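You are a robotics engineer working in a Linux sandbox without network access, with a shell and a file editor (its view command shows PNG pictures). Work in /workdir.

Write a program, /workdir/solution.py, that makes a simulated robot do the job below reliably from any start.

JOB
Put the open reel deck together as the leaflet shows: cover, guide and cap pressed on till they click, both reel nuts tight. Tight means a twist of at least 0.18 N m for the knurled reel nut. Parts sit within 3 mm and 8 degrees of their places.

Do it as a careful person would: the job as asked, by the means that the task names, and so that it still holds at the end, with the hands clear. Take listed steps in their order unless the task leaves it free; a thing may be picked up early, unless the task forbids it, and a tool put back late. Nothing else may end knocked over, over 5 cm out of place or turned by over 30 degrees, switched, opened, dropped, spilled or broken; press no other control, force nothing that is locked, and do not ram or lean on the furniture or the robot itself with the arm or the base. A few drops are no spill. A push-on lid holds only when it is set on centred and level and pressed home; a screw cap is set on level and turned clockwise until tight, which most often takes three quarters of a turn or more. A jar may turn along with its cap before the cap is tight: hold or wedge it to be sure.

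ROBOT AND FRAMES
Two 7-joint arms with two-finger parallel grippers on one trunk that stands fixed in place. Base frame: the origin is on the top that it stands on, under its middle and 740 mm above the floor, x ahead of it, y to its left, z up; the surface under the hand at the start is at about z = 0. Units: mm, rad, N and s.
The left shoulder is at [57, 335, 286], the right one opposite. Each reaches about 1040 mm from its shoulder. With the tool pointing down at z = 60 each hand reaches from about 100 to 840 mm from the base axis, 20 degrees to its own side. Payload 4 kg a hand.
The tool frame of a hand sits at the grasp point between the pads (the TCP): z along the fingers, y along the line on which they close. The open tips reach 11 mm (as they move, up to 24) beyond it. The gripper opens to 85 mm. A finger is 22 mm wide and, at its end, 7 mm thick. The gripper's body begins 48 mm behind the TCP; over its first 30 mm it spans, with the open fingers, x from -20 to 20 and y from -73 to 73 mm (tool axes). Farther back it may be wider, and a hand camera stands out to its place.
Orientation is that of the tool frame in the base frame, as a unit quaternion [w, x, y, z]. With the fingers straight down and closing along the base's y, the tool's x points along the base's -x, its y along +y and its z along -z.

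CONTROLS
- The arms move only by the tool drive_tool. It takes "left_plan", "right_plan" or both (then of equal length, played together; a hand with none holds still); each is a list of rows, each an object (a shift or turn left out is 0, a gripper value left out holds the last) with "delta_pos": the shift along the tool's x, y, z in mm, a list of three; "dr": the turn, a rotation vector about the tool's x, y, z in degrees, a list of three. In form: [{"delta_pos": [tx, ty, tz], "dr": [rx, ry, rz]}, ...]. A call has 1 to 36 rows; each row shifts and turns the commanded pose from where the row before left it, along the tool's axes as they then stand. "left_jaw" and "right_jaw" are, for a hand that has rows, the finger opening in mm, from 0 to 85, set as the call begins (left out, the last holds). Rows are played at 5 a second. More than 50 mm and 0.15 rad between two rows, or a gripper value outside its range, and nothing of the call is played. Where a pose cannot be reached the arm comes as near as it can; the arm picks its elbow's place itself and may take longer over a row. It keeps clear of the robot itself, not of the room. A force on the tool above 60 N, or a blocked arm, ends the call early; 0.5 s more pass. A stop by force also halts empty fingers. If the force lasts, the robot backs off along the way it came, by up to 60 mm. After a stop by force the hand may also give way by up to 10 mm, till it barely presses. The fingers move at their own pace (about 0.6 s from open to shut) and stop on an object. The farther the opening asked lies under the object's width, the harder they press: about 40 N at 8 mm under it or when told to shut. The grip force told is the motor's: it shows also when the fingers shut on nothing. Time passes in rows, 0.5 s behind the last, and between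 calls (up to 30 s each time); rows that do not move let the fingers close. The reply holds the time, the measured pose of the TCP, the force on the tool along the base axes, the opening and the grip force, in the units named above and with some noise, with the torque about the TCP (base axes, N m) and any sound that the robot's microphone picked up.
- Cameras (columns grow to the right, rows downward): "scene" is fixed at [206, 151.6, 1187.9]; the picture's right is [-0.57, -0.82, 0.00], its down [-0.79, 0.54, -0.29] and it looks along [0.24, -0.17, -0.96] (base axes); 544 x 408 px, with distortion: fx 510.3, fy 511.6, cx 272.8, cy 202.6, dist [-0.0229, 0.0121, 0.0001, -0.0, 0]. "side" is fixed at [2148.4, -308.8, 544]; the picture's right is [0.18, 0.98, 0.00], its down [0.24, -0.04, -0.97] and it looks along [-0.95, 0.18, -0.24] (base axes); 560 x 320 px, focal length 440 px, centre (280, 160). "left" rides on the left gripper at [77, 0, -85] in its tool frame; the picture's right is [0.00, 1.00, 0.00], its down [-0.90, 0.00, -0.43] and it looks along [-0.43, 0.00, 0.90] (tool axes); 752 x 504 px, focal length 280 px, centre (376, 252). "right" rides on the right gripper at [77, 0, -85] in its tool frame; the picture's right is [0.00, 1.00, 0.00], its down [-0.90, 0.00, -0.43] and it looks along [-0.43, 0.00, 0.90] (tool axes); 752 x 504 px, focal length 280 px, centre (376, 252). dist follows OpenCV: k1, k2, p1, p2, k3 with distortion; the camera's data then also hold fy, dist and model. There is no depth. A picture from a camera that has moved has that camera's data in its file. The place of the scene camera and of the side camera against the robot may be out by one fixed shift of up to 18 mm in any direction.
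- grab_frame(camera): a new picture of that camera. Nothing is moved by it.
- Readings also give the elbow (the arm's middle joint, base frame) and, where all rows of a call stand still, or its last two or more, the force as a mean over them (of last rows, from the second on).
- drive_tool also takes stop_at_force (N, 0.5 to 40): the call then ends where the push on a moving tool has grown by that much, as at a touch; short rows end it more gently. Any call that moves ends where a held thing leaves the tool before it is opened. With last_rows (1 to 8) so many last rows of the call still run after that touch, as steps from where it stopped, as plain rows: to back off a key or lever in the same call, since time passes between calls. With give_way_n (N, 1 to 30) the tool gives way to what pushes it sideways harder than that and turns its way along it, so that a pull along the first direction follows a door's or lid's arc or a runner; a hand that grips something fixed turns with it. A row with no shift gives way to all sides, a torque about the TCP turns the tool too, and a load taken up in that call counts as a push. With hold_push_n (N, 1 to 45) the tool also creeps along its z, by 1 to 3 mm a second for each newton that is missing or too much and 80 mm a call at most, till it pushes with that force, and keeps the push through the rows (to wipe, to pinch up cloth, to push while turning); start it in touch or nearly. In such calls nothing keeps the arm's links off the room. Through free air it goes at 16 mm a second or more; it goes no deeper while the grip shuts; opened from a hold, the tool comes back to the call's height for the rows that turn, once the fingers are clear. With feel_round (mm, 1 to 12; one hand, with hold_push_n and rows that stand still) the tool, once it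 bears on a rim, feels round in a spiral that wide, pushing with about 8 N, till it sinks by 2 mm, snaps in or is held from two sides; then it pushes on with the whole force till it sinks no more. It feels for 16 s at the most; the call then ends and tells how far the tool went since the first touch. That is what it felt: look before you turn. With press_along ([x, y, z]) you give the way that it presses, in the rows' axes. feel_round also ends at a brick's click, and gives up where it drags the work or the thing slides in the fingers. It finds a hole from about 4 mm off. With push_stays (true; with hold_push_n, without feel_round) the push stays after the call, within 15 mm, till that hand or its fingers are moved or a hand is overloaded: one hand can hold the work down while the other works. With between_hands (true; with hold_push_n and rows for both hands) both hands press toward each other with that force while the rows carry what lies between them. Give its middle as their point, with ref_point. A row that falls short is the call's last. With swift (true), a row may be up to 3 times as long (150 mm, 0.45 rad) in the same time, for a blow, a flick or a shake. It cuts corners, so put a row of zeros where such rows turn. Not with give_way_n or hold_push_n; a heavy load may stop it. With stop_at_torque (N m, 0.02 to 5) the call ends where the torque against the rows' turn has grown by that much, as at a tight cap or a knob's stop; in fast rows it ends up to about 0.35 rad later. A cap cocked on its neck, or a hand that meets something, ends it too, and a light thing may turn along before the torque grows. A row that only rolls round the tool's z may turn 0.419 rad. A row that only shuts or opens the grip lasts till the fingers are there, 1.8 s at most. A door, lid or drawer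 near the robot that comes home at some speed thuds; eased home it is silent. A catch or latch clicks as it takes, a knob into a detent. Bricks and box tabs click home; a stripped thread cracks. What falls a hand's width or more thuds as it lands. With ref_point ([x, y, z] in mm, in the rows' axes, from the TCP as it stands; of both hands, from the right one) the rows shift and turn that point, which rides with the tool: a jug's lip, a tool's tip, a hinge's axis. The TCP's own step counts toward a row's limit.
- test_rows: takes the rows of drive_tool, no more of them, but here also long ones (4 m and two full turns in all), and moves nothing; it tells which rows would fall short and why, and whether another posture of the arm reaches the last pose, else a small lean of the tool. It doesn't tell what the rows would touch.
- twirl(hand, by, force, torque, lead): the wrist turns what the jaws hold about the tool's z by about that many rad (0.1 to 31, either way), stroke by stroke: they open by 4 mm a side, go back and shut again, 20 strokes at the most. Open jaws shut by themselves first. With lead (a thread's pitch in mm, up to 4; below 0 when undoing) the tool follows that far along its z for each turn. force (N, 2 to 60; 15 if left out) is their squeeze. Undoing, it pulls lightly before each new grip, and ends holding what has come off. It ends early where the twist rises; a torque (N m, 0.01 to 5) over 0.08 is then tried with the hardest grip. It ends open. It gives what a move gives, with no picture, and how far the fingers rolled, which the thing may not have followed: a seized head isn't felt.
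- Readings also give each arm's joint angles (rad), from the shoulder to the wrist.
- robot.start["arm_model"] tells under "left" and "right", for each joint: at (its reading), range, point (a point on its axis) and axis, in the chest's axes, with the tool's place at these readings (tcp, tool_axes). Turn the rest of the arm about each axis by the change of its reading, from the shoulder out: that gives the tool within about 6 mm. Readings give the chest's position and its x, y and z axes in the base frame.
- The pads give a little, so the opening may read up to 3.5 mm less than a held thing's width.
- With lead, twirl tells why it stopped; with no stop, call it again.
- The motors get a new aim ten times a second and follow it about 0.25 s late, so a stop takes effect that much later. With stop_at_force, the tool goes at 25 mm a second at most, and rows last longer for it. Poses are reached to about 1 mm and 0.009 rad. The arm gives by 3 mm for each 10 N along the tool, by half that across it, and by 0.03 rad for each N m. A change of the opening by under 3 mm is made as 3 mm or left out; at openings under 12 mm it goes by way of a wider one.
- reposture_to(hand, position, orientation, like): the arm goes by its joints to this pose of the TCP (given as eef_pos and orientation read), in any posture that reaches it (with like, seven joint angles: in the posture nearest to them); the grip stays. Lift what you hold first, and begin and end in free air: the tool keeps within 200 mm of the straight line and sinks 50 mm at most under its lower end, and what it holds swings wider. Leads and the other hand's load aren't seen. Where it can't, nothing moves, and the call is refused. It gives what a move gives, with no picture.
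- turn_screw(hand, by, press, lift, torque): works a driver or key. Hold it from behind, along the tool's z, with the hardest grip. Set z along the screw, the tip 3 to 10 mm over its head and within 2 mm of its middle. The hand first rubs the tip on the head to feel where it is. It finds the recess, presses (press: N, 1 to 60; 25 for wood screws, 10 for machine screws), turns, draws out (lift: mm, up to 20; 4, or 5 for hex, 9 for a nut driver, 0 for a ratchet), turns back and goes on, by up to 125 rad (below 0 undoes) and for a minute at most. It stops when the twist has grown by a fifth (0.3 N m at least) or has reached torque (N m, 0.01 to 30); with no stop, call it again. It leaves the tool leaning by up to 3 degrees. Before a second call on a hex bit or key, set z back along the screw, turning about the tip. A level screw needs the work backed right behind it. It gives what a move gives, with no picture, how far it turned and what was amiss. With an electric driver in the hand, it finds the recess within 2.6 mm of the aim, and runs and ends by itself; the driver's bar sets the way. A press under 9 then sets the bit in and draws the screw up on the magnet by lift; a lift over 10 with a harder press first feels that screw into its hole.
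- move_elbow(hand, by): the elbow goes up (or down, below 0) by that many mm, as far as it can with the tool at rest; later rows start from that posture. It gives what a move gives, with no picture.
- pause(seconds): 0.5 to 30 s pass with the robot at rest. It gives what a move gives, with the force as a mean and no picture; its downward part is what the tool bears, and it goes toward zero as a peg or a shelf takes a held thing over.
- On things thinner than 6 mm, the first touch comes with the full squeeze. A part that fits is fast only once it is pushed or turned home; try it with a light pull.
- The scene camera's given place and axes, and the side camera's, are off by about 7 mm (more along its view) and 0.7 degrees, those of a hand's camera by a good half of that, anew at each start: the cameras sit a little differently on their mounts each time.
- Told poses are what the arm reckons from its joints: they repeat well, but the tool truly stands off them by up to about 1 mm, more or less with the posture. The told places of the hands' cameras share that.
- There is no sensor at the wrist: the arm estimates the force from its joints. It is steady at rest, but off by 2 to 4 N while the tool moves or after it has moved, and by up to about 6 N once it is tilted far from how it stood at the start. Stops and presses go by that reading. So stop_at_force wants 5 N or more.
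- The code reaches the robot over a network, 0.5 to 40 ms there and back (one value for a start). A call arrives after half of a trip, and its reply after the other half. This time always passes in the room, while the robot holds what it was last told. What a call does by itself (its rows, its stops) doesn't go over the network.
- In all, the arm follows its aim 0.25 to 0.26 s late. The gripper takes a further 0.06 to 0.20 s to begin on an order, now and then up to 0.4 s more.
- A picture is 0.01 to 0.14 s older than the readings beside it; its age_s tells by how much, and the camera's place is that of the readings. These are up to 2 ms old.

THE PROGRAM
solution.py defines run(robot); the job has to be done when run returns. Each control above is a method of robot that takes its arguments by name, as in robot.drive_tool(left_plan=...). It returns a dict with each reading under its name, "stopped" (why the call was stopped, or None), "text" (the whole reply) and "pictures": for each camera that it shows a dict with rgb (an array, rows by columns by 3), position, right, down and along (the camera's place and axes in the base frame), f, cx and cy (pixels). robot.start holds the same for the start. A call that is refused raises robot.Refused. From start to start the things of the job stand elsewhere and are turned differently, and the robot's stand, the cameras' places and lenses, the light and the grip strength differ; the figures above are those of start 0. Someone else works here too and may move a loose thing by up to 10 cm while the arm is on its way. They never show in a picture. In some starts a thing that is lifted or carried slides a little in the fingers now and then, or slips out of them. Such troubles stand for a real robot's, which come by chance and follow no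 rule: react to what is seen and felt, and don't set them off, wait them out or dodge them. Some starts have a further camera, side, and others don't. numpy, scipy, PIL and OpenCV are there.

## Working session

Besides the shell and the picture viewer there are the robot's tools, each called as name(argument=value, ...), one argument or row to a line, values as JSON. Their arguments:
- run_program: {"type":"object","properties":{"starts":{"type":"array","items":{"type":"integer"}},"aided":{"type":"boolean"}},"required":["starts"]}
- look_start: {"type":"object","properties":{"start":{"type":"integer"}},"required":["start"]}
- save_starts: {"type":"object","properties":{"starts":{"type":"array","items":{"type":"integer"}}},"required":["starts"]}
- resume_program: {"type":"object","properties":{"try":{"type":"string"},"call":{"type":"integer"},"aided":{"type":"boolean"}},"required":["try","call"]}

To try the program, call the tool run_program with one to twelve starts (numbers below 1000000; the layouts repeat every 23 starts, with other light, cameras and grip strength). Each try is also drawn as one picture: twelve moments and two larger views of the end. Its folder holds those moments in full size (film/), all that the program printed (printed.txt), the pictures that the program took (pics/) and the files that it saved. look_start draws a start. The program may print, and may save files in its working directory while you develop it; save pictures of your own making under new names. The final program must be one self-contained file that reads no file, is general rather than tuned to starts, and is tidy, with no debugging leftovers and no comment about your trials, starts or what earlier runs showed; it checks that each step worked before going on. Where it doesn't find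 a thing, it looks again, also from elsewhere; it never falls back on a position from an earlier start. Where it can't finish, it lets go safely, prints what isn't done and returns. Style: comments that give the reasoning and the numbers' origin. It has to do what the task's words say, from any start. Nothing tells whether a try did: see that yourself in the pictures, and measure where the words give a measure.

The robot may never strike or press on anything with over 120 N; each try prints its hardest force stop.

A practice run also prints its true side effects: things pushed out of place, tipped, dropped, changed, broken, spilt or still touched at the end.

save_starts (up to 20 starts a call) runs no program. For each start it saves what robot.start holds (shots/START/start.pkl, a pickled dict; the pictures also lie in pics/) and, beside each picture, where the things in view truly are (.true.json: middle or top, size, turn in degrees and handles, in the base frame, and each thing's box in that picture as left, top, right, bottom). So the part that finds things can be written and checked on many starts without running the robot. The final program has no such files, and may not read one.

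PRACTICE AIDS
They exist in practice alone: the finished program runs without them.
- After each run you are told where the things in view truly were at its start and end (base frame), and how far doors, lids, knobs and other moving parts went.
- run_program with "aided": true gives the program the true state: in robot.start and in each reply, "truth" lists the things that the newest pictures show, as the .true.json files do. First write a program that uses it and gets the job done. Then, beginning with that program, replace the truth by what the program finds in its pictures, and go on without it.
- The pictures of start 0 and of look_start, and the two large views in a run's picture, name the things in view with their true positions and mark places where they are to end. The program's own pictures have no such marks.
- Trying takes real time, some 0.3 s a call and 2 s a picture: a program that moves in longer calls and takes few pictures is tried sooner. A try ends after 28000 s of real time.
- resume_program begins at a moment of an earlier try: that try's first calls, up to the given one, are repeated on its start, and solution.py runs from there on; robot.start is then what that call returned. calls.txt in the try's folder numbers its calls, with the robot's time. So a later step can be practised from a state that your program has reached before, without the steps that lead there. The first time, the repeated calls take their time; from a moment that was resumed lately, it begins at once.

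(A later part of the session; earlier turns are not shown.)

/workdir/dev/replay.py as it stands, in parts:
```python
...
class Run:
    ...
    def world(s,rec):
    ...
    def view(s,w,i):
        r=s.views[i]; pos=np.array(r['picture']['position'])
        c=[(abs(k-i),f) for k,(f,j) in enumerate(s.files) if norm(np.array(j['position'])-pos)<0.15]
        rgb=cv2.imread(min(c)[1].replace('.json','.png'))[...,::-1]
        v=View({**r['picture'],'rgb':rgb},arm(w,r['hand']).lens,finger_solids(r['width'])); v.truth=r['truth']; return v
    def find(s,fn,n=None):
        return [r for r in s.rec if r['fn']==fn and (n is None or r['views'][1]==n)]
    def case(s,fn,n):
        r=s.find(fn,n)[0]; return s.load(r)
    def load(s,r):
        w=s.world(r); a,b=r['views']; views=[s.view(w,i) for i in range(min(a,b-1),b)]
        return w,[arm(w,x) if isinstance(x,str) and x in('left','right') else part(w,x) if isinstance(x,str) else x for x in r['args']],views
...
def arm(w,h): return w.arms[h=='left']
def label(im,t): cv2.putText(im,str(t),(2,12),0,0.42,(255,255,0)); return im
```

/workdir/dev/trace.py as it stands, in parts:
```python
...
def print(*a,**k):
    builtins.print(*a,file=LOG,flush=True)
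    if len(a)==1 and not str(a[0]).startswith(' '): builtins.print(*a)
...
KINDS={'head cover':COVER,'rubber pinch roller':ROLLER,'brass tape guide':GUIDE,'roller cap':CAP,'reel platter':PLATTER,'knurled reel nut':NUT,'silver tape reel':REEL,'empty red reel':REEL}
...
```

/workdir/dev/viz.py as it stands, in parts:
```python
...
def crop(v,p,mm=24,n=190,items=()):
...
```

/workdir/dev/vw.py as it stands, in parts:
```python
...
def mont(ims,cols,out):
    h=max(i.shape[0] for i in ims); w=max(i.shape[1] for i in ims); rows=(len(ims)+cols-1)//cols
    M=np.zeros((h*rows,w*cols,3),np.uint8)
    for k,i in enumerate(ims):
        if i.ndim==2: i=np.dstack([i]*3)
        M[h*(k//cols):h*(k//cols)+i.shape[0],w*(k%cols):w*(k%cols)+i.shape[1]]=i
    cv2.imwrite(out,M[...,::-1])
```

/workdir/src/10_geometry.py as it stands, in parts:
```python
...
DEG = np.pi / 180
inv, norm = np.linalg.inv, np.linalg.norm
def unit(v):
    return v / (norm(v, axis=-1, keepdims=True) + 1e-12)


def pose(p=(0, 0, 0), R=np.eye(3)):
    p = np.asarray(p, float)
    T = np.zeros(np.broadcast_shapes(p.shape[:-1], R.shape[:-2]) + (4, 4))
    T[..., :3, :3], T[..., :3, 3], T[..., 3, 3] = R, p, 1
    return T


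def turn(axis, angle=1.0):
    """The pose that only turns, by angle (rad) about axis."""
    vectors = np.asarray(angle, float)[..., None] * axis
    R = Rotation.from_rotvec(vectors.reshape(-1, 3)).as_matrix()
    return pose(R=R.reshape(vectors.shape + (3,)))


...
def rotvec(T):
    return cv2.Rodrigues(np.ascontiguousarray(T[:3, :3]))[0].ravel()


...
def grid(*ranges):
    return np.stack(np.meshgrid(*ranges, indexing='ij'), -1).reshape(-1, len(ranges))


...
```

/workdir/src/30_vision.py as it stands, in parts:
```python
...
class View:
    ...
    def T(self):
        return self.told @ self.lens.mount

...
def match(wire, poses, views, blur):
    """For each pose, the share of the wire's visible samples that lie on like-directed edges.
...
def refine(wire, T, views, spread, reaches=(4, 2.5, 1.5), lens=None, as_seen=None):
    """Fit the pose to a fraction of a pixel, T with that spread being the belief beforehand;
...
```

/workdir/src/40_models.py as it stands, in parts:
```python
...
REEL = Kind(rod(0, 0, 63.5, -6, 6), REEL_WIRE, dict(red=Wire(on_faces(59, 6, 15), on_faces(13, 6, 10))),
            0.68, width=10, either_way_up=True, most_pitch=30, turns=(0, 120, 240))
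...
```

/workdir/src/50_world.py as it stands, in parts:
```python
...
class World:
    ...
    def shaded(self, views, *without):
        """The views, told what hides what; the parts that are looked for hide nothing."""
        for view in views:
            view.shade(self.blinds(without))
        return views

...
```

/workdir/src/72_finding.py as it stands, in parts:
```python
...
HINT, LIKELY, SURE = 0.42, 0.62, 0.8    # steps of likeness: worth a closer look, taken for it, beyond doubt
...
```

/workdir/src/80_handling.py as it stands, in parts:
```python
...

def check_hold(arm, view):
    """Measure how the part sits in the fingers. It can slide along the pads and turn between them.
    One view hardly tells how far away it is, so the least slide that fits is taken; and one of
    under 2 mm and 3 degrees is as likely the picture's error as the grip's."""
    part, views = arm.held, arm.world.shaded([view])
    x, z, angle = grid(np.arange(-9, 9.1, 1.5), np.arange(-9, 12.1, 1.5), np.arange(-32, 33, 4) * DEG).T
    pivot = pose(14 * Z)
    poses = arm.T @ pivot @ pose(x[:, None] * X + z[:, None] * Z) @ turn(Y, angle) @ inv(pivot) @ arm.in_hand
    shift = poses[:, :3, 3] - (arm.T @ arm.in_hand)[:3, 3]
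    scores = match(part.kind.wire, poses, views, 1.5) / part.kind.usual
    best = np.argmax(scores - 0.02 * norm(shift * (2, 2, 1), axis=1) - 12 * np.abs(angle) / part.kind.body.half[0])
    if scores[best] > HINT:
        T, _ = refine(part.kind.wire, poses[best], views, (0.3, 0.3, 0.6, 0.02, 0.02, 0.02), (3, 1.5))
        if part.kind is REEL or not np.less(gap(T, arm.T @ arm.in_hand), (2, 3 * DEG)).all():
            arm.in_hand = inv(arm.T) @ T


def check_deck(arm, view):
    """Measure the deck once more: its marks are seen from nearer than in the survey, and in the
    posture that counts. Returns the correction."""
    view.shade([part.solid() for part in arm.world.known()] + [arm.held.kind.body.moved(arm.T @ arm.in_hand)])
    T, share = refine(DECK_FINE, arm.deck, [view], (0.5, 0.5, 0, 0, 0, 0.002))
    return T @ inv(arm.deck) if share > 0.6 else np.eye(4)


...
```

run_program(
  starts=[11,5],
  aided=true,
)

```text
start 11: the program ran to its end; ended at 1301 s after 430 calls; force stops 0; side effects: none; picture: runs/016_start11/film.png
truly, at the start (base frame, mm): open reel deck middle [474.0, -2.0, 53.0], turned 42.0 degrees; reel platter middle [341.0, -318.0, 16.0], turned 74.0 degrees; silver tape reel middle [206.0, -148.0, 50.0], turned 24.0 degrees; reel platter middle [834.0, 284.0, 7.0], turned 69.0 degrees; empty red reel middle [644.0, 277.0, 50.0], turned 64.0 degrees; rubber pinch roller middle [661.0, 372.0, 16.0], turned -28.0 degrees; knurled reel nut middle [204.0, -245.0, 18.0], turned 5.0 degrees; knurled reel nut middle [735.0, 207.0, 18.0], turned -38.0 degrees; roller cap middle [289.0, -426.0, 7.0], turned 132.0 degrees; brass tape guide middle [253.0, -403.0, 9.0], turned 157.0 degrees; head cover middle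 [594.0, 195.0, 21.0], turned 170.0 degrees; blue synth lead middle [624.0, 533.0, 2.0]; green synth lead middle [656.0, 566.0, 2.0]; white synth lead middle [689.0, 598.0, 2.0]; reel board middle [258.0, -202.0, 27.0], turned 44.0 degrees; blue synth plug middle [697.0, 442.0, 7.0], turned 45.0 degrees
truly, at the end (base frame, mm): open reel deck middle [474.0, -2.0, 53.0], turned 42.0 degrees; reel platter middle [383.0, -21.0, 77.0], turned 130.0 degrees; silver tape reel middle [383.0, -21.0, 90.0], turned 160.0 degrees; reel platter middle [502.0, 86.0, 77.0], turned 50.0 degrees; empty red reel middle [502.0, 86.0, 90.0], turned 162.0 degrees; rubber pinch roller middle [576.0, 0.0, 77.0], turned 56.0 degrees; knurled reel nut middle [383.0, -20.0, 104.0], turned 100.0 degrees; knurled reel nut middle [502.0, 87.0, 104.0], turned -122.0 degrees; roller cap middle [577.0, 1.0, 91.0], turned -38.0 degrees; brass tape guide middle [450.0, -102.0, 79.0], turned -132.0 degrees; head cover middle [511.0, -43.0, 80.0], turned 42.0 degrees; blue synth lead middle [624.0, 533.0, 2.0]; reel deck leaflet middle [253.0, 232.0, 133.0], turned 51.0 degrees; green synth lead middle [656.0, 566.0, 2.0]
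The deck is put together.
cpu 120 pics 98

start 5: the program ran to its end; ended at 1183 s after 376 calls; force stops 0; side effects: none; picture: runs/016_start5/film.png
truly, at the start (base frame, mm): open reel deck middle [489.0, -10.0, 53.0], turned 49.0 degrees; reel platter middle [249.0, -311.0, 16.0], turned -136.0 degrees; silver tape reel middle [222.0, -155.0, 50.0], turned 21.0 degrees; reel platter middle [792.0, 378.0, 7.0], turned 60.0 degrees; empty red reel middle [627.0, 276.0, 50.0], turned 63.0 degrees; rubber pinch roller middle [897.0, 218.0, 7.0], turned 49.0 degrees; knurled reel nut middle [313.0, -393.0, 14.0], turned -93.0 degrees; knurled reel nut middle [755.0, 227.0, 18.0], turned -102.0 degrees; roller cap middle [188.0, -367.0, 7.0], turned 53.0 degrees; brass tape guide middle [402.0, -240.0, 18.0], turned 37.0 degrees; head cover middle [709.0, 337.0, 20.0], turned 70.0 degrees; reel deck leaflet middle [234.0, 249.0, 133.0], turned 48.0 degrees; roller board middle [677.0, 221.0, 27.0], turned 43.0 degrees; reel board middle [271.0, -212.0, 27.0], turned 41.0 degrees
truly, at the end (base frame, mm): open reel deck middle [489.0, -10.0, 53.0], turned 49.0 degrees; reel platter middle [400.0, -39.0, 77.0], turned -119.0 degrees; silver tape reel middle [400.0, -39.0, 90.0], turned 48.0 degrees; reel platter middle [506.0, 82.0, 77.0], turned 153.0 degrees; empty red reel middle [505.0, 82.0, 90.0], turned 48.0 degrees; rubber pinch roller middle [589.0, 5.0, 77.0], turned 69.0 degrees; knurled reel nut middle [400.0, -39.0, 104.0], turned -24.0 degrees; knurled reel nut middle [505.0, 81.0, 104.0], turned -140.0 degrees; roller cap middle [590.0, 5.0, 91.0], turned 139.0 degrees; brass tape guide middle [476.0, -113.0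, 79.0], turned -155.0 degrees; head cover middle [530.0, -47.0, 80.0], turned 49.0 degrees; blue synth lead middle [624.0, 533.0, 2.0]; reel deck leaflet middle [234.0, 249.0, 133.0], turned 48.0 degrees; green synth lead middle [656.0, 566.0, 2.0]
the take-up nut does not go onto its post; trying again
The deck is put together.
cpu 111 pics 87
```

```bash
cd /workdir; cut -c1-260 runs/016_start11/log.txt; echo; tail -32 runs/016_start5/log.txt | cut -c1-300
```

```text
survey missing [] t96 #20 cpu 69
  inspect l head cover True [0.97] n2 shift 1.4 tilt 0  true-est [-0.4  1.1 -0. ] tilt 0 t186 #22
head cover: left seat pitch 15 w 71/85 cost 6
  hold w 71.1 d [ 1.7  0.2 -1.6] r [-0.5  4.4  0.6] true-est [-0.7  0.9 -0.6] tilt 1 t212 #24
  hold w 71.1 d [0. 0. 0.] r [0. 0. 0.] true-est [-0.6  0.6 -0.7] tilt 3 t214 #25
  deck d [0.3 0.2]
  lower seat [ 0.3 -0.8  3.2] F [-1.1  0.3  4.1] touch
  push 20 [ 0.5 -1.1  1.4] F [-4.5  2.6 20.1]  
  push 30 [ 0.7 -0.2 -0. ] F [-7.5  6.6 29.6] SNAP 
  inspect l head cover True [1.17] n2 shift 0.4 tilt 0  true-est [-0.4  0.8 -0.5] tilt 0 t238 #27
  inspect l pinch roller True [0.99] n2 shift 1.4 tilt 0  true-est [-0.6  0.7 -0.6] tilt 0 t249 #29
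pinch roller: left seat pitch 0 w 26/42 cost 2
  hold w 26.1 d [0. 0. 0.] r [0. 0. 0.] true-est [-0.8  0.2 -0.4] tilt 0 t275 #31
  deck d [-0.2  0.1]
  lower seat [0.4 0.4 1. ] F [0.6 1.4 0.8] touch
  inspect l pinch roller True [0.9] n2 shift 1.4 tilt 0  true-est [-0.   0.  -0.8] tilt 0 t293 #33
  inspect r tape guide True [1.18] n2 shift 1.2 tilt 0 hole 1.5 true-est [ 0.6 -0.9 -0.1] tilt 0 t309 #35
tape guide: right seat pitch 15 w 24/40 cost 4
  hold w 23.7 d [0. 0. 0.] r [0. 0. 0.] true-est [ 0.6  0.5 -0.3] tilt 0 t336 #37
  deck d [-0.2  0.4]
  lower seat [-1.  -0.3  2.5] F [-2.2 -1.7  0.2] touch
  push 20 [-1.2 -0.3  1.2] F [-6.9 -6.6 19. ] SNAP 
  inspect r tape guide True [1.21] n2 shift 0.7 tilt 0 hole 1.3 true-est [ 1.1 -0.8  0. ] tilt 0 t356 #39
  inspect r roller cap True [0.96] n2 shift 0.7 tilt 0 hole -0.9 true-est [ 0.4 -1.3  0.4] tilt 0 t367 #41
roller cap: right seat pitch 15 w 19/35 cost 5
  hold w 18.9 d [-1.4  0.  -1.6] r [-0.  -0.1 -0. ] true-est [ 0.3 -1.6 -0.5] tilt 1 t399 #43
  deck d [-0.6 -0.1]
  lower seat [-0.  -0.   1.4] F [ 0.3  1.2 -1.8] touch
  inspect r roller cap True [1.06] n2 shift 0.9 tilt 0 hole -1.2 true-est [ 1.  -0.6 -0.3] tilt 0 t417 #45
  inspect r supply platter True [1.08] n2 shift 0.7 tilt 0  true-est [ 0.8 -0.6 -0.6] tilt 0 t427 #47
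supply platter: right seat pitch 0 w 52/68 cost 2
  hold w 51.9 d [0. 0. 0.] r [0. 0. 0.] true-est [ 0.8  0.4 -0.7] tilt 0 t447 #49
  deck d [-0.2 -0. ]
  lower seat [-0.2 -0.4  0.5] F [-1.8 -0.1  0.9] touch
  inspect r supply platter True [0.86] n2 shift 1.1 tilt 0  true-est [ 1.6 -0.7  0.6] tilt 0 t467 #51
  inspect l take-up platter True [1.05] n2 shift 0.6 tilt 0  true-est [-0.5 -0.2 -0.2] tilt 0 t484 #53
take-up platter: left seat pitch 15 w 52/68 cost 5
  hold w 51.6 d [0. 0. 0.] r [0. 0. 0.] true-est [-0.6  0.4 -0.1] tilt 0 t506 #55
  deck d [-0.  -0.4]
  lower seat [ 0.3 -0.6  0.5] F [-0.7  2.3  1.9] touch
  inspect l take-up platter True [0.82] n2 shift 0.6 tilt 0  true-est [ 0.   0.5 -0.3] tilt 0 t526 #57
  inspect r silver reel True [1.06] n2 shift 0.7 tilt 0  true-est [ 1.1 -0.6  0.1] tilt 0 t541 #59
silver reel: right seat pitch 0 w 10/17 cost 0
  hold w 8.4 d [0.2 0.3 0. ] r [-0.   0.4  0.6] true-est [-0.1 -0.1 -0.6] tilt 1 t567 #61
  deck d [0.4 0.3]
  lower seat [ 0.2  0.2 -0.4] F [ 0.1 -2.3  1.4] touch
  inspect r silver reel True [1.03] n2 shift 0.8 tilt 0  true-est [ 1.4 -0.9  0.1] tilt 0 t586 #63
  inspect l red reel True [0.92] n2 shift 2.2 tilt 0  true-est [0.2 0.3 1.2] tilt 0 t599 #65
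red reel: left seat pitch 0 w 10/17 cost 0
  hold w 8.1 d [ 0.1  0.1 -2.6] r [-0.1  0.  -0. ] true-est [-0.9  0.7 -0.3] tilt 0 t622 #67
  deck d [ 0. -0.]
  lower seat [ 0.5 -0.6  0.1] F [1.5 2.7 5.9] 
  inspect l red reel True [0.96] n2 shift 1.0 tilt 0  true-est [-0.1  0.8 -0. ] tilt 0 t640 #69
  inspect r supply nut True [0.95] n2 shift 0.9 tilt 0  true-est [-0.  -1.1 -0.1] tilt 0 t656 #71
supply nut: right upright pitch 30 w 25/41 cost 13
  hold w 24.9 d [0. 0. 0.] r [0. 0. 0.] true-est [-0.1 -0.2  0.1] tilt 0 t678 #73
  deck d [-0.1  0.5]
  lower upright [ 0.1 -0.1  0.5] 
  inspect r supply nut True [0.95] n2 shift 1.3 tilt 0  true-est [ 1.4 -1.   0.3] tilt 0 t694 #75
supply nut: right seat pitch 0 w 25/41 cost 2
  hold w 24.3 d [-1.6 -0.1  2.8] r [-0.  0.  0.] true-est [1.6 1.1 1.9] tilt 0 t722 #77
  hold w 24.3 d [0. 0. 0.] r [0. 0. 0.] true-est [2.4 1.7 1.8] tilt 0 t724 #78
  deck d [ 0. -0.]
  lower seat [-0.5 -0.4  7.7] F [-0.6 -1.3  0.5] touch
  twirl [5.3 9.6 7.2] F [-0.3 -1.7  0.2] ['fingers rolled: 3.665', 'strokes: 2', 'stopped: the grip shut on nothing'] [0.22, -0.05, -0.15]
  inspect r supply nut True [0.74] n4 shift 14.4 tilt 90  true-est [ 1.1 -0.8  0.1] tilt 92 t778 #82
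supply nut: right upright pitch 60 w 25/41 cost 15
supply nut: left upright pitch 60 w 25/41 cost 15
supply nut: right upright pitch 60 w 25/41 cost 15
  hold w 24.3 d [0. 0. 0.] r [0. 0. 0.] true-est [-0.1 -0.2 -1.6] tilt 3 t815 #84
  deck d [-0.4  0.1]
  lower upright [ 0.5 -0.1  2.3] 
  inspect r supply nut True [1.02] n2 shift 2.3 tilt 0  true-est [ 1.  -1.  -0.4] tilt 0 t835 #86
supply nut: right seat pitch 0 w 25/41 cost 2
  hold w 24.0 d [0. 0. 0.] r [0. 0. 0.] true-est [ 0.7 -0.1 -0.8] tilt 1 t864 #88
  deck d [-0.1  0.1]
  lower seat [-0.4 -0.6  6.9] F [-0.1 -1.   1.6] touch
  twirl [ 0.  -0.6  4.1] F [ 1.3 -0.4  1.5] ['fingers rolled: 16.232', 'strokes: 6'] [-0.01, 0.28, -0.07]
  twirl [ 0.9 -0.8  2.3] F [-0.5 -1.9  0.2] ['fingers rolled: 15.708', 'strokes: 6'] [0.29, 0.0, -0.09]
  twirl [ 0.6 -0.6  1.7] F [-0.2 -0.5  0.2] ['fingers rolled: 5.62', 'strokes: 4', 'stopped: the twist at the wrist rose to the torque asked for'] [0.0, 0.09, 0.01]
  inspect r supply nut True [0.96] n2 shift 0.9 tilt 0  true-est [ 1.1 -1.1 -0.5] tilt 0 t1056 #90
  inspect l take-up nut True [0.93] n2 shift 1.2 tilt 0  true-est [-0.6  0.6 -1. ] tilt 0 t1073 #92
take-up nut: left seat pitch 0 w 25/41 cost 2
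  hold w 24.3 d [0. 0. 0.] r [0. 0. 0.] true-est [-0.5  0.8 -1. ] tilt 0 t1094 #94
  deck d [ 0.2 -0.1]
  lower seat [0.8 0.3 7. ] F [-0.8  0.5  0.3] touch
  twirl [ 0.8 -1.   6.9] F [ 0.1 -0.9 -0.1] ['fingers rolled: 16.057', 'strokes: 6'] [-0.09, -0.06, -0.06]
  twirl [0.9 0.1 7.2] F [0.4 0.  0.5] ['fingers rolled: 15.708', 'strokes: 6'] [-0.14, 0.12, -0.06]
  twirl [0.7 0.4 7.8] F [ 0.2 -0.1 -0.9] ['fingers rolled: 5.62', 'strokes: 4', 'stopped: the twist at the wrist rose to the torque asked for'] [-0.06, 0.01, -0.02]
  inspect l take-up nut True [0.69] n4 shift 0.9 tilt 0  true-est [ 0.2  1.  -1.2] tilt 0 t1294 #98
The deck is put together.
cpu 120 pics 98

  inspect l red reel True [1.05] n2 shift 0.4 tilt 0  true-est [ 0.4 -0.3  0. ] tilt 0 t642 #70
red reel: left seat pitch 0 w 10/17 cost 0
  hold w 8.5 d [ 0.1 -0.1  0.1] r [ 0.1 -0.   0.2] true-est [ 0.3  0.3 -0.2] tilt 0 t663 #72
  deck d [-0.  0.]
  lower seat [ 0.1 -0.1 -0.7] F [1.2 1.7 2.1] touch
  inspect l red reel True [1.08] n2 shift 0.3 tilt 0  true-est [ 0.1 -0.   0. ] tilt 0 t681 #74
  inspect r supply nut True [1.02] n2 shift 0.9 tilt 25  true-est [-1.   0.6  0.1] tilt 26 t694 #76
supply nut: right seat pitch 0 w 25/41 cost 3
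  hold w 24.5 d [0. 0. 0.] r [0. 0. 0.] true-est [ 0.1 -0.2 -1.3] tilt 1 t720 #78
  deck d [0.7 0.3]
  lower seat [0.1 1.4 7.1] F [ 0.2 -1.1  3. ] touch
  twirl [-0.2  1.3  4.4] F [-0.3 -0.6  0.9] ['fingers rolled: 16.232', 'strokes: 6'] [0.32, -0.04, -0.11]
  twirl [0.1 1.2 1.8] F [-1.7  0.4  1.2] ['fingers rolled: 15.708', 'strokes: 6'] [0.09, -0.18, 0.0]
  twirl [-0.2  1.4  0.7] F [-0.1 -1.7  0.5] ['fingers rolled: 5.62', 'strokes: 4', 'stopped: the twist at the wrist rose to the torque asked for'] [0.48, -0.12, 0.1]
  inspect r supply nut True [0.9] n2 shift 0.5 tilt 0  true-est [-0.9  0.4 -0.3] tilt 0 t913 #80
  inspect l take-up nut True [1.05] n2 shift 0.5 tilt 0  true-est [ 0.2 -0.7  0. ] tilt 0 t931 #82
take-up nut: left seat pitch 0 w 25/41 cost 2
  hold w 24.8 d [0. 0. 0.] r [0. 0. 0.] true-est [ 0.3 -0.  -2.3] tilt 1 t952 #84
  deck d [-0.3 -0.7]
  lower seat [-0.2 -0.5  8.2] F [1.4 1.  2.3] touch
  feel 10 [-0.3 -0.6  8. ] F [1.1 1.7 2.4]  stopped in row 8 (left hand): it sank and bears again, or is held from two sides; the commanded pose is now the measured one
the take-up nut does not go onto its post; trying again
  hold w 24.8 d [0. 0. 0.] r [0. 0. 0.] true-est [ 0.1  0.9 -2.4] tilt 1 t969 #85
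  deck d [-0.  -0.5]
  lower seat [-0.3 -0.9  8.1] F [0.3 0.1 1.5] touch
  feel 10 [-0.2 -1.3  7.3] F [7.3 3.5 6.8]  
  twirl [-0.2 -0.9  5.5] F [-1.5  1.  -1.5] ['fingers rolled: 16.232', 'strokes: 6'] [-0.12, -0.14, -0.05]
  twirl [-0.3 -0.8  3.2] F [0.7 1.  0.3] ['fingers rolled: 15.533', 'strokes: 6'] [-0.19, 0.03, -0.11]
  twirl [-0.6 -0.9  2.9] F [0.9 1.4 0.2] ['fingers rolled: 5.62', 'strokes: 4', 'stopped: the twist at the wrist rose to the torque asked for'] [-0.29, 0.28, -0.1]
  inspect l take-up nut True [0.84] n2 shift 0.4 tilt 0  true-est [-0.4 -0.5 -0.9] tilt 0 t1178 #87
The deck is put together.
cpu 111 pics 87
```

View /workdir/runs/016_start11/film.png

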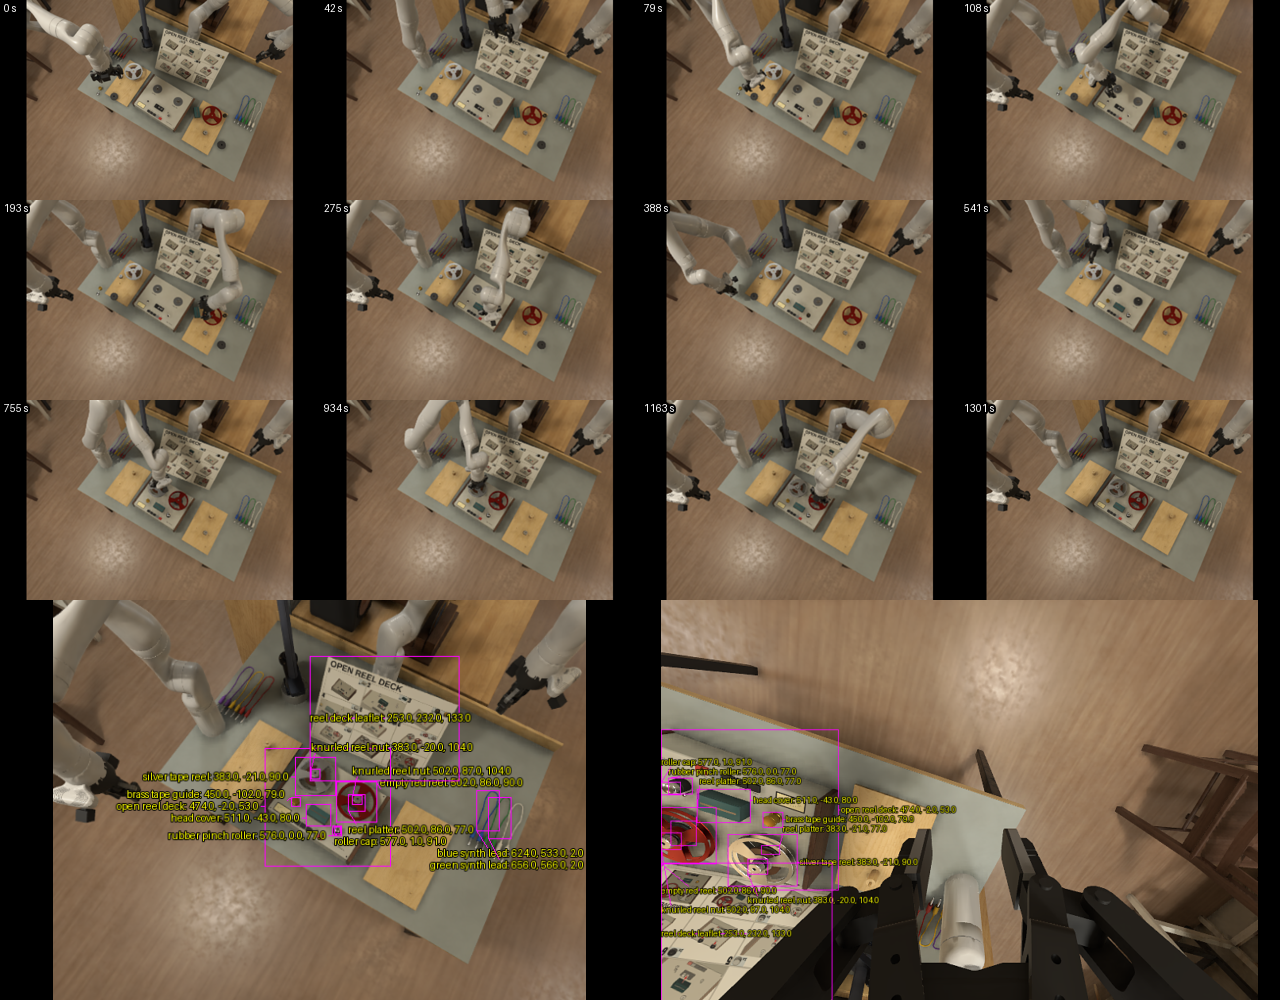

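```bash
cd /workdir; cat > dev/h1.py <<'EOF'
exec(open('/workdir/dev/replay.py').read())
ims=[]
for run,n in (('016_start11',24),('016_start11',43),('016_start11',77),('016_start11',67),('016_start5',84),('015_start3',51),('015_start3',58),('015_start20',47)):
    R=Run(run); w,(a,_),(v,)=R.case('check_hold',n); p=a.held
    T0=a.T@a.in_hand; check_hold(a,v); T1=a.T@a.in_hand
    c=T0[:3,3]; mm=max(24,p.kind.body.half[0]*1.3)
    ims+=[label(crop(v,c,mm,300,[(p.kind.wire,T0,(0,255,0))]),f'{p.name} {n} nominal'),label(crop(v,c,mm,300,[(p.kind.wire,T1,(255,0,255))]),'fit')]
mont(ims,4,'v/a.png')
EOF
cat dev/vw.py; python3 dev/h1.py
```

```text
import pickle,sys,cv2,numpy as np
def load(f):
    o=pickle.load(open(f,'rb')); return list(o['pictures'].values())[0]
def mont(ims,cols,out):
    h=max(i.shape[0] for i in ims); w=max(i.shape[1] for i in ims); rows=(len(ims)+cols-1)//cols
    M=np.zeros((h*rows,w*cols,3),np.uint8)
    for k,i in enumerate(ims):
        if i.ndim==2: i=np.dstack([i]*3)
        M[h*(k//cols):h*(k//cols)+i.shape[0],w*(k%cols):w*(k%cols)+i.shape[1]]=i
    cv2.imwrite(out,M[...,::-1])
```

View /workdir/v/a.png

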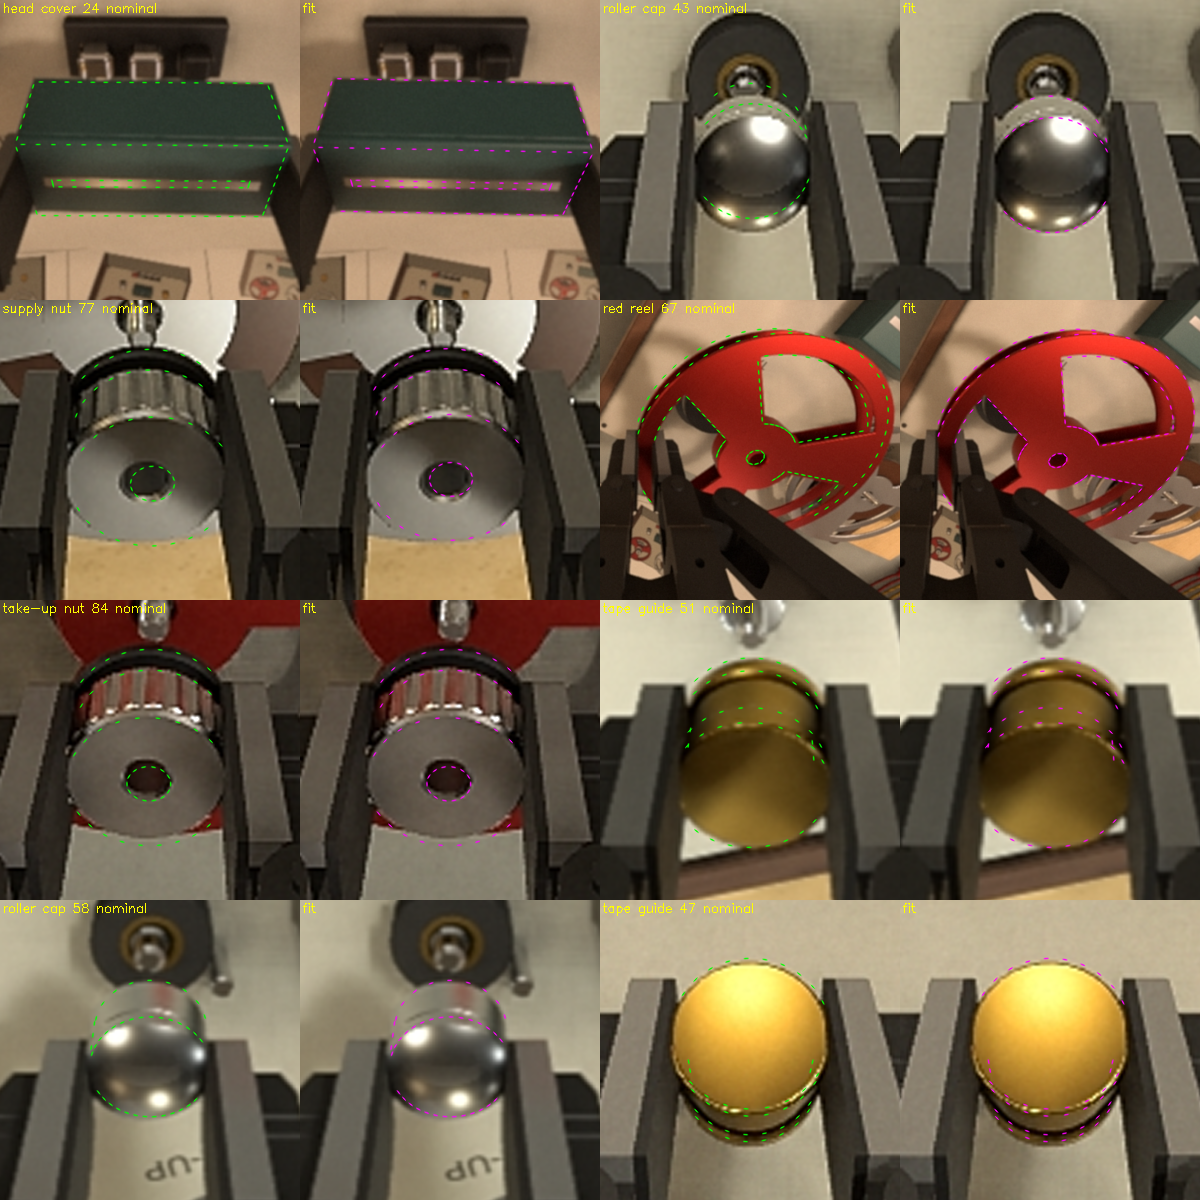

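```bash
cd /workdir; python3 - <<'EOF'
s=open('src/80_handling.py').read()
a=s.index('def check_hold'); b=s.index('def check_deck')
s=s[:a]+'''def check_hold(arm, view):
    """Measure how the part sits in the fingers. It can slide along the pads and turn between them.
    One view hardly tells how far away a small part is, or how it tilts: so the least slide that
    fits is taken, and downward rather than sideways."""
    part, views = arm.held, arm.world.shaded([view])
    x, z, angle = grid(np.arange(-9, 9.1, 1.5), np.arange(-9, 12.1, 1.5), np.arange(-32, 33, 4) * DEG).T
    pivot = pose(14 * Z)
    poses = arm.T @ pivot @ pose(x[:, None] * X + z[:, None] * Z) @ turn(Y, angle) @ inv(pivot) @ arm.in_hand
    shift = poses[:, :3, 3] - (arm.T @ arm.in_hand)[:3, 3]
    scores = match(part.kind.wire, poses, views, 1.5) / part.kind.usual
    best = np.argmax(scores - np.abs(shift) @ (0.06, 0.06, 0.025) - 1.2 * np.abs(angle))
    if scores[best] > HINT:
        T, _ = refine(part.kind.wire, poses[best], views, (0.6, 0.6, 0.6, 0.01, 0.01, 0.02), (3, 1.5))
        sight = unit(T[:3, 3] - view.T[:3, 3])
        if part.kind is not REEL:
            T[:3, 3] -= sight * (sight @ (T - poses[best])[:3, 3])
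        arm.in_hand = inv(arm.T) @ T


'''+s[b:]
open('src/80_handling.py','w').write(s)
EOF
cat > dev/h2.py <<'EOF'
exec(open('/workdir/dev/replay.py').read())
np.set_printoptions(precision=1)
for run in sys.argv[1:]:
    R=Run(run)
    for r in R.find('check_hold'):
        w,(a,_),(v,)=R.load(r); p=a.held
        G=a.in_hand; T0=a.T@G; check_hold(a,v); T1=a.T@a.in_hand
        t=min([t for t in v.truth if KINDS.get(t['name']) is p.kind],key=lambda t:norm(t['centre']-T0[:3,3]))
        Rt=a.T[:3,:3]; tl=lambda T:round(np.degrees(np.arccos(min(1,T[2,2]))))
        print(run[4:],r['views'][1],p.name[:14].ljust(14),'d',a.in_hand[:3,3]-G[:3,3],'r',np.degrees(rotvec(a.in_hand@inv(G))),'true-nom',(t['centre']-T0[:3,3])@Rt,'true-fit',(t['centre']-T1[:3,3])@Rt,'tilt',t['tilt'],tl(T0),tl(T1))
EOF
python3 dev/h2.py 016_start11 016_start5 015_start3 015_start20
```

```text
start11 24 head cover     d [ 1.3  0.3 -0.1] r [-0.2  0.2  0.5] true-nom [ 0.7  0.  -0.7] true-fit [-0.6 -0.3 -0.5] tilt 1 0 1
start11 25 head cover     d [-0.4 -0.1 -0.3] r [-0.1  0.  -0. ] true-nom [-0.6  0.1  0.9] true-fit [-0.2  0.2  1.2] tilt 3 1 1
start11 31 pinch roller   d [ 0.1  0.  -1.4] r [0. 0. 0.] true-nom [-0.8 -0.1  0.4] true-fit [-1.  -0.2  1.8] tilt 0 0 0
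start11 37 tape guide     d [ 0.1 -0.5  0.1] r [-0.  0.  0.] true-nom [ 0.8 -0.2  0.1] true-fit [0.7 0.4 0. ] tilt 0 0 0
start11 43 roller cap     d [-0.2  0.1 -3.1] r [ 0. -0.  0.] true-nom [-0.1  0.5 -0.8] true-fit [0.1 0.4 2.4] tilt 1 0 0
start11 49 supply platter d [ 0.1 -0.8  0.1] r [ 0.2 -0.1  0. ] true-nom [0.8 0.3 0.7] true-fit [0.8 1.1 0.6] tilt 0 0 0
start11 55 take-up platte d [0.1 0.1 0. ] r [ 0.1 -0.  -0. ] true-nom [-0.7  0.  -0.1] true-fit [-0.8 -0.  -0.1] tilt 0 0 0
start11 61 silver reel    d [0.2 0.4 0. ] r [0.1 0.3 0.9] true-nom [0.1 0.1 0.6] true-fit [-0.1 -0.3  0.6] tilt 1 0 1
start11 67 red reel       d [ 0.1  0.2 -2.5] r [-0.   0.  -0.1] true-nom [-0.9 -0.3 -2.4] true-fit [-1.  -0.6  0.2] tilt 0 0 0
start11 73 supply nut     d [-1.3 -0.4 -1.4] r [-0.1  0.   0. ] true-nom [-0.2  0.2  0. ] true-fit [1.2 0.6 1.4] tilt 0 1 1
start11 77 supply nut     d [-0.3 -0.5  1.3] r [-0. -0. -0.] true-nom [0.4 0.1 0.9] true-fit [ 0.7  0.7 -0.4] tilt 0 0 0
start11 78 supply nut     d [ 0. -0.  0.] r [-0. -0.  0.] true-nom [ 2.9  0.4 -1.8] true-fit [ 2.9  0.4 -1.8] tilt 0 0 0
start11 84 supply nut     d [-0.2 -0.6 -0.2] r [-0. -0. -0.] true-nom [-1.5 -0.   0.6] true-fit [-1.3  0.5  0.8] tilt 3 0 0
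start11 88 supply nut     d [-0.1 -0.6 -0.1] r [-0.  0.  0.] true-nom [0.5 0.5 0.8] true-fit [0.6 1.1 0.9] tilt 1 0 0
start11 94 take-up nut    d [ 0.1 -0.2  0.1] r [-0.  0. -0.] true-nom [-0.8 -0.4  1. ] true-fit [-0.9 -0.2  0.9] tilt 0 0 0
start5 24 head cover     d [-0.  0. -0.] r [ 0.  -0.  -0.3] true-nom [ 0.2 -0.2 -0.1] true-fit [ 0.2 -0.2 -0.1] tilt 5 0 0
start5 30 pinch roller   d [0.2 0.3 0.2] r [-0.  -0.1  0. ] true-nom [0.7 0.9 0.5] true-fit [0.5 0.5 0.4] tilt 1 0 0
start5 36 tape guide     d [ 0.1  0.1 10.6] r [ 0. -0. -0.] true-nom [-1.4 -0.4 11.5] true-fit [-1.5 -0.5  0.9] tilt 1 0 0
start5 37 tape guide     d [-0.   0.4 -0. ] r [-0.  0. -0.] true-nom [ 0.1 -0.3 -1.4] true-fit [ 0.2 -0.7 -1.3] tilt 1 0 0
start5 43 roller cap     d [0.3 0.1 0.2] r [-0.  -0.1  0. ] true-nom [-1.2  0.   2.2] true-fit [-1.5 -0.1  2. ] tilt 1 0 0
start5 47 roller cap     d [-0.2  0.   1.3] r [ 0. -0. -0.] true-nom [-0.3  0.2  0. ] true-fit [-0.1  0.2 -1.3] tilt 2 0 0
start5 53 supply platter d [-0.2  0.2  1.4] r [-0.  -0.3  0. ] true-nom [-0.6 -0.6  0.6] true-fit [-0.5 -0.9 -0.8] tilt 0 0 0
start5 59 take-up platte d [-0.4 -0.7 -0.3] r [ 0.2 -0.3 -0. ] true-nom [ 0.5 -0.4  0. ] true-fit [0.8 0.2 0.3] tilt 1 0 1
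start5 65 silver reel    d [1.3 0.3 6.2] r [ 0.3 -0.2 -0.2] true-nom [-0.4  0.1  6.4] true-fit [-1.7 -0.2  0.2] tilt 1 0 0
start5 66 silver reel    d [-0.1 -0.1  0. ] r [ 0.4 -0.2 -0.5] true-nom [-1.4 -0.4 -0. ] true-fit [-1.3 -0.3 -0. ] tilt 1 0 0
start5 72 red reel       d [ 0.2 -0.2  0. ] r [0.1 0.  0.2] true-nom [ 0.4 -0.5  0.4] true-fit [ 0.1 -0.3  0.3] tilt 0 0 0
start5 78 supply nut     d [0.1 0.4 1.6] r [-0. -0. -0.] true-nom [-0.   0.2  1.3] true-fit [-0.2 -0.2 -0.3] tilt 1 0 0
start5 84 take-up nut    d [ 0.  -0.3  1.5] r [-0.  0.  0.] true-nom [ 0.3 -0.1  2.3] true-fit [0.3 0.2 0.8] tilt 1 0 0
start5 85 take-up nut    d [-0.1 -0.3  1.4] r [0.1 0.1 0. ] true-nom [-0.3 -0.9  2.4] true-fit [-0.1 -0.5  1. ] tilt 1 0 0
start3 29 head cover     d [-0.1 -0.1 -0.1] r [ 0.1 -0.  -0.3] true-nom [-0.1 -0.3  0.8] true-fit [ 0.1 -0.2  0.9] tilt 4 0 0
start3 33 head cover     d [ 0.1 -0.1  0.1] r [-0.1  4.3  0.4] true-nom [-2.   0.2  0.4] true-fit [-2.1  0.3  0.3] tilt 6 0 4
start3 34 head cover     d [-0.   0.2 -0. ] r [-0.1  0.3 -0.1] true-nom [ 0.4  0.8 -0.4] true-fit [ 0.4  0.6 -0.4] tilt 1 0 0
start3 45 pinch roller   d [ 0.1 -0.1 -1.4] r [-0.  0. -0.] true-nom [-0.1 -0.  -1.1] true-fit [-0.2  0.1  0.3] tilt 0 0 0
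start3 51 tape guide     d [-0.1  0.4 -0. ] r [ 0. -0.  0.] true-nom [-0.2 -0.2  0.7] true-fit [-0.1 -0.5  0.7] tilt 1 0 0
start3 57 roller cap     d [0.1 0.1 1.5] r [ 0. -0.  0.] true-nom [ 1.3 -0.3 -0.5] true-fit [ 1.3 -0.4 -2.1] tilt 0 0 0
start3 58 roller cap     d [-0.4 -0.3 -0.2] r [-0.   0.1 -0. ] true-nom [ 1.4 -0.7 -1.7] true-fit [ 1.7 -0.4 -1.5] tilt 6 0 0
start3 59 roller cap     d [ 0.1 -0.  -1.4] r [-0. -0. -0.] true-nom [ 0.4  0.3 -0.9] true-fit [0.3 0.3 0.5] tilt 14 0 0
start3 60 roller cap     d [-0.  -0.2  1.5] r [-0. -0.  0.] true-nom [ 0.7 -0.5  0.6] true-fit [ 0.7 -0.3 -0.9] tilt 2 0 0
start20 24 head cover     d [ 0.9 -0.2 -0. ] r [ 0.1  4.4 -0.4] true-nom [ 0.5 -0.   0.4] true-fit [-0.4  0.1  0.5] tilt 5 0 4
start20 25 head cover     d [-0.2 -0.2 -0.2] r [ 0.2  0.1 -0.2] true-nom [-0.9 -0.1  0.2] true-fit [-0.7  0.1  0.4] tilt 1 0 0
start20 29 head cover     d [ 0.3 -0.2  1.7] r [ 0.  0. -0.] true-nom [ 0.4  0.  -0.3] true-fit [ 0.2  0.2 -2. ] tilt 0 1 1
start20 35 pinch roller   d [ 0.1 -0.3  0.1] r [0. 0. 0.] true-nom [ 0.6  0.2 -0.4] true-fit [ 0.5  0.6 -0.5] tilt 0 0 0
start20 43 tape guide     d [0.1 0.2 0. ] r [-0.  -0.  -0.1] true-nom [ 0.  -0.2  0.4] true-fit [-0.  -0.4  0.3] tilt 90 90 90
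start20 47 tape guide     d [-0.2 -0.  -0.2] r [-0. -0.  0.] true-nom [ 0.1 -0.1 -1. ] true-fit [ 0.4 -0.1 -0.8] tilt 0 0 0
start20 51 tape guide     d [0.2 0.1 0.1] r [ 0. -0.  0.] true-nom [-1.2 -0.1  0.3] true-fit [-1.3 -0.2  0.1] tilt 0 0 0
```

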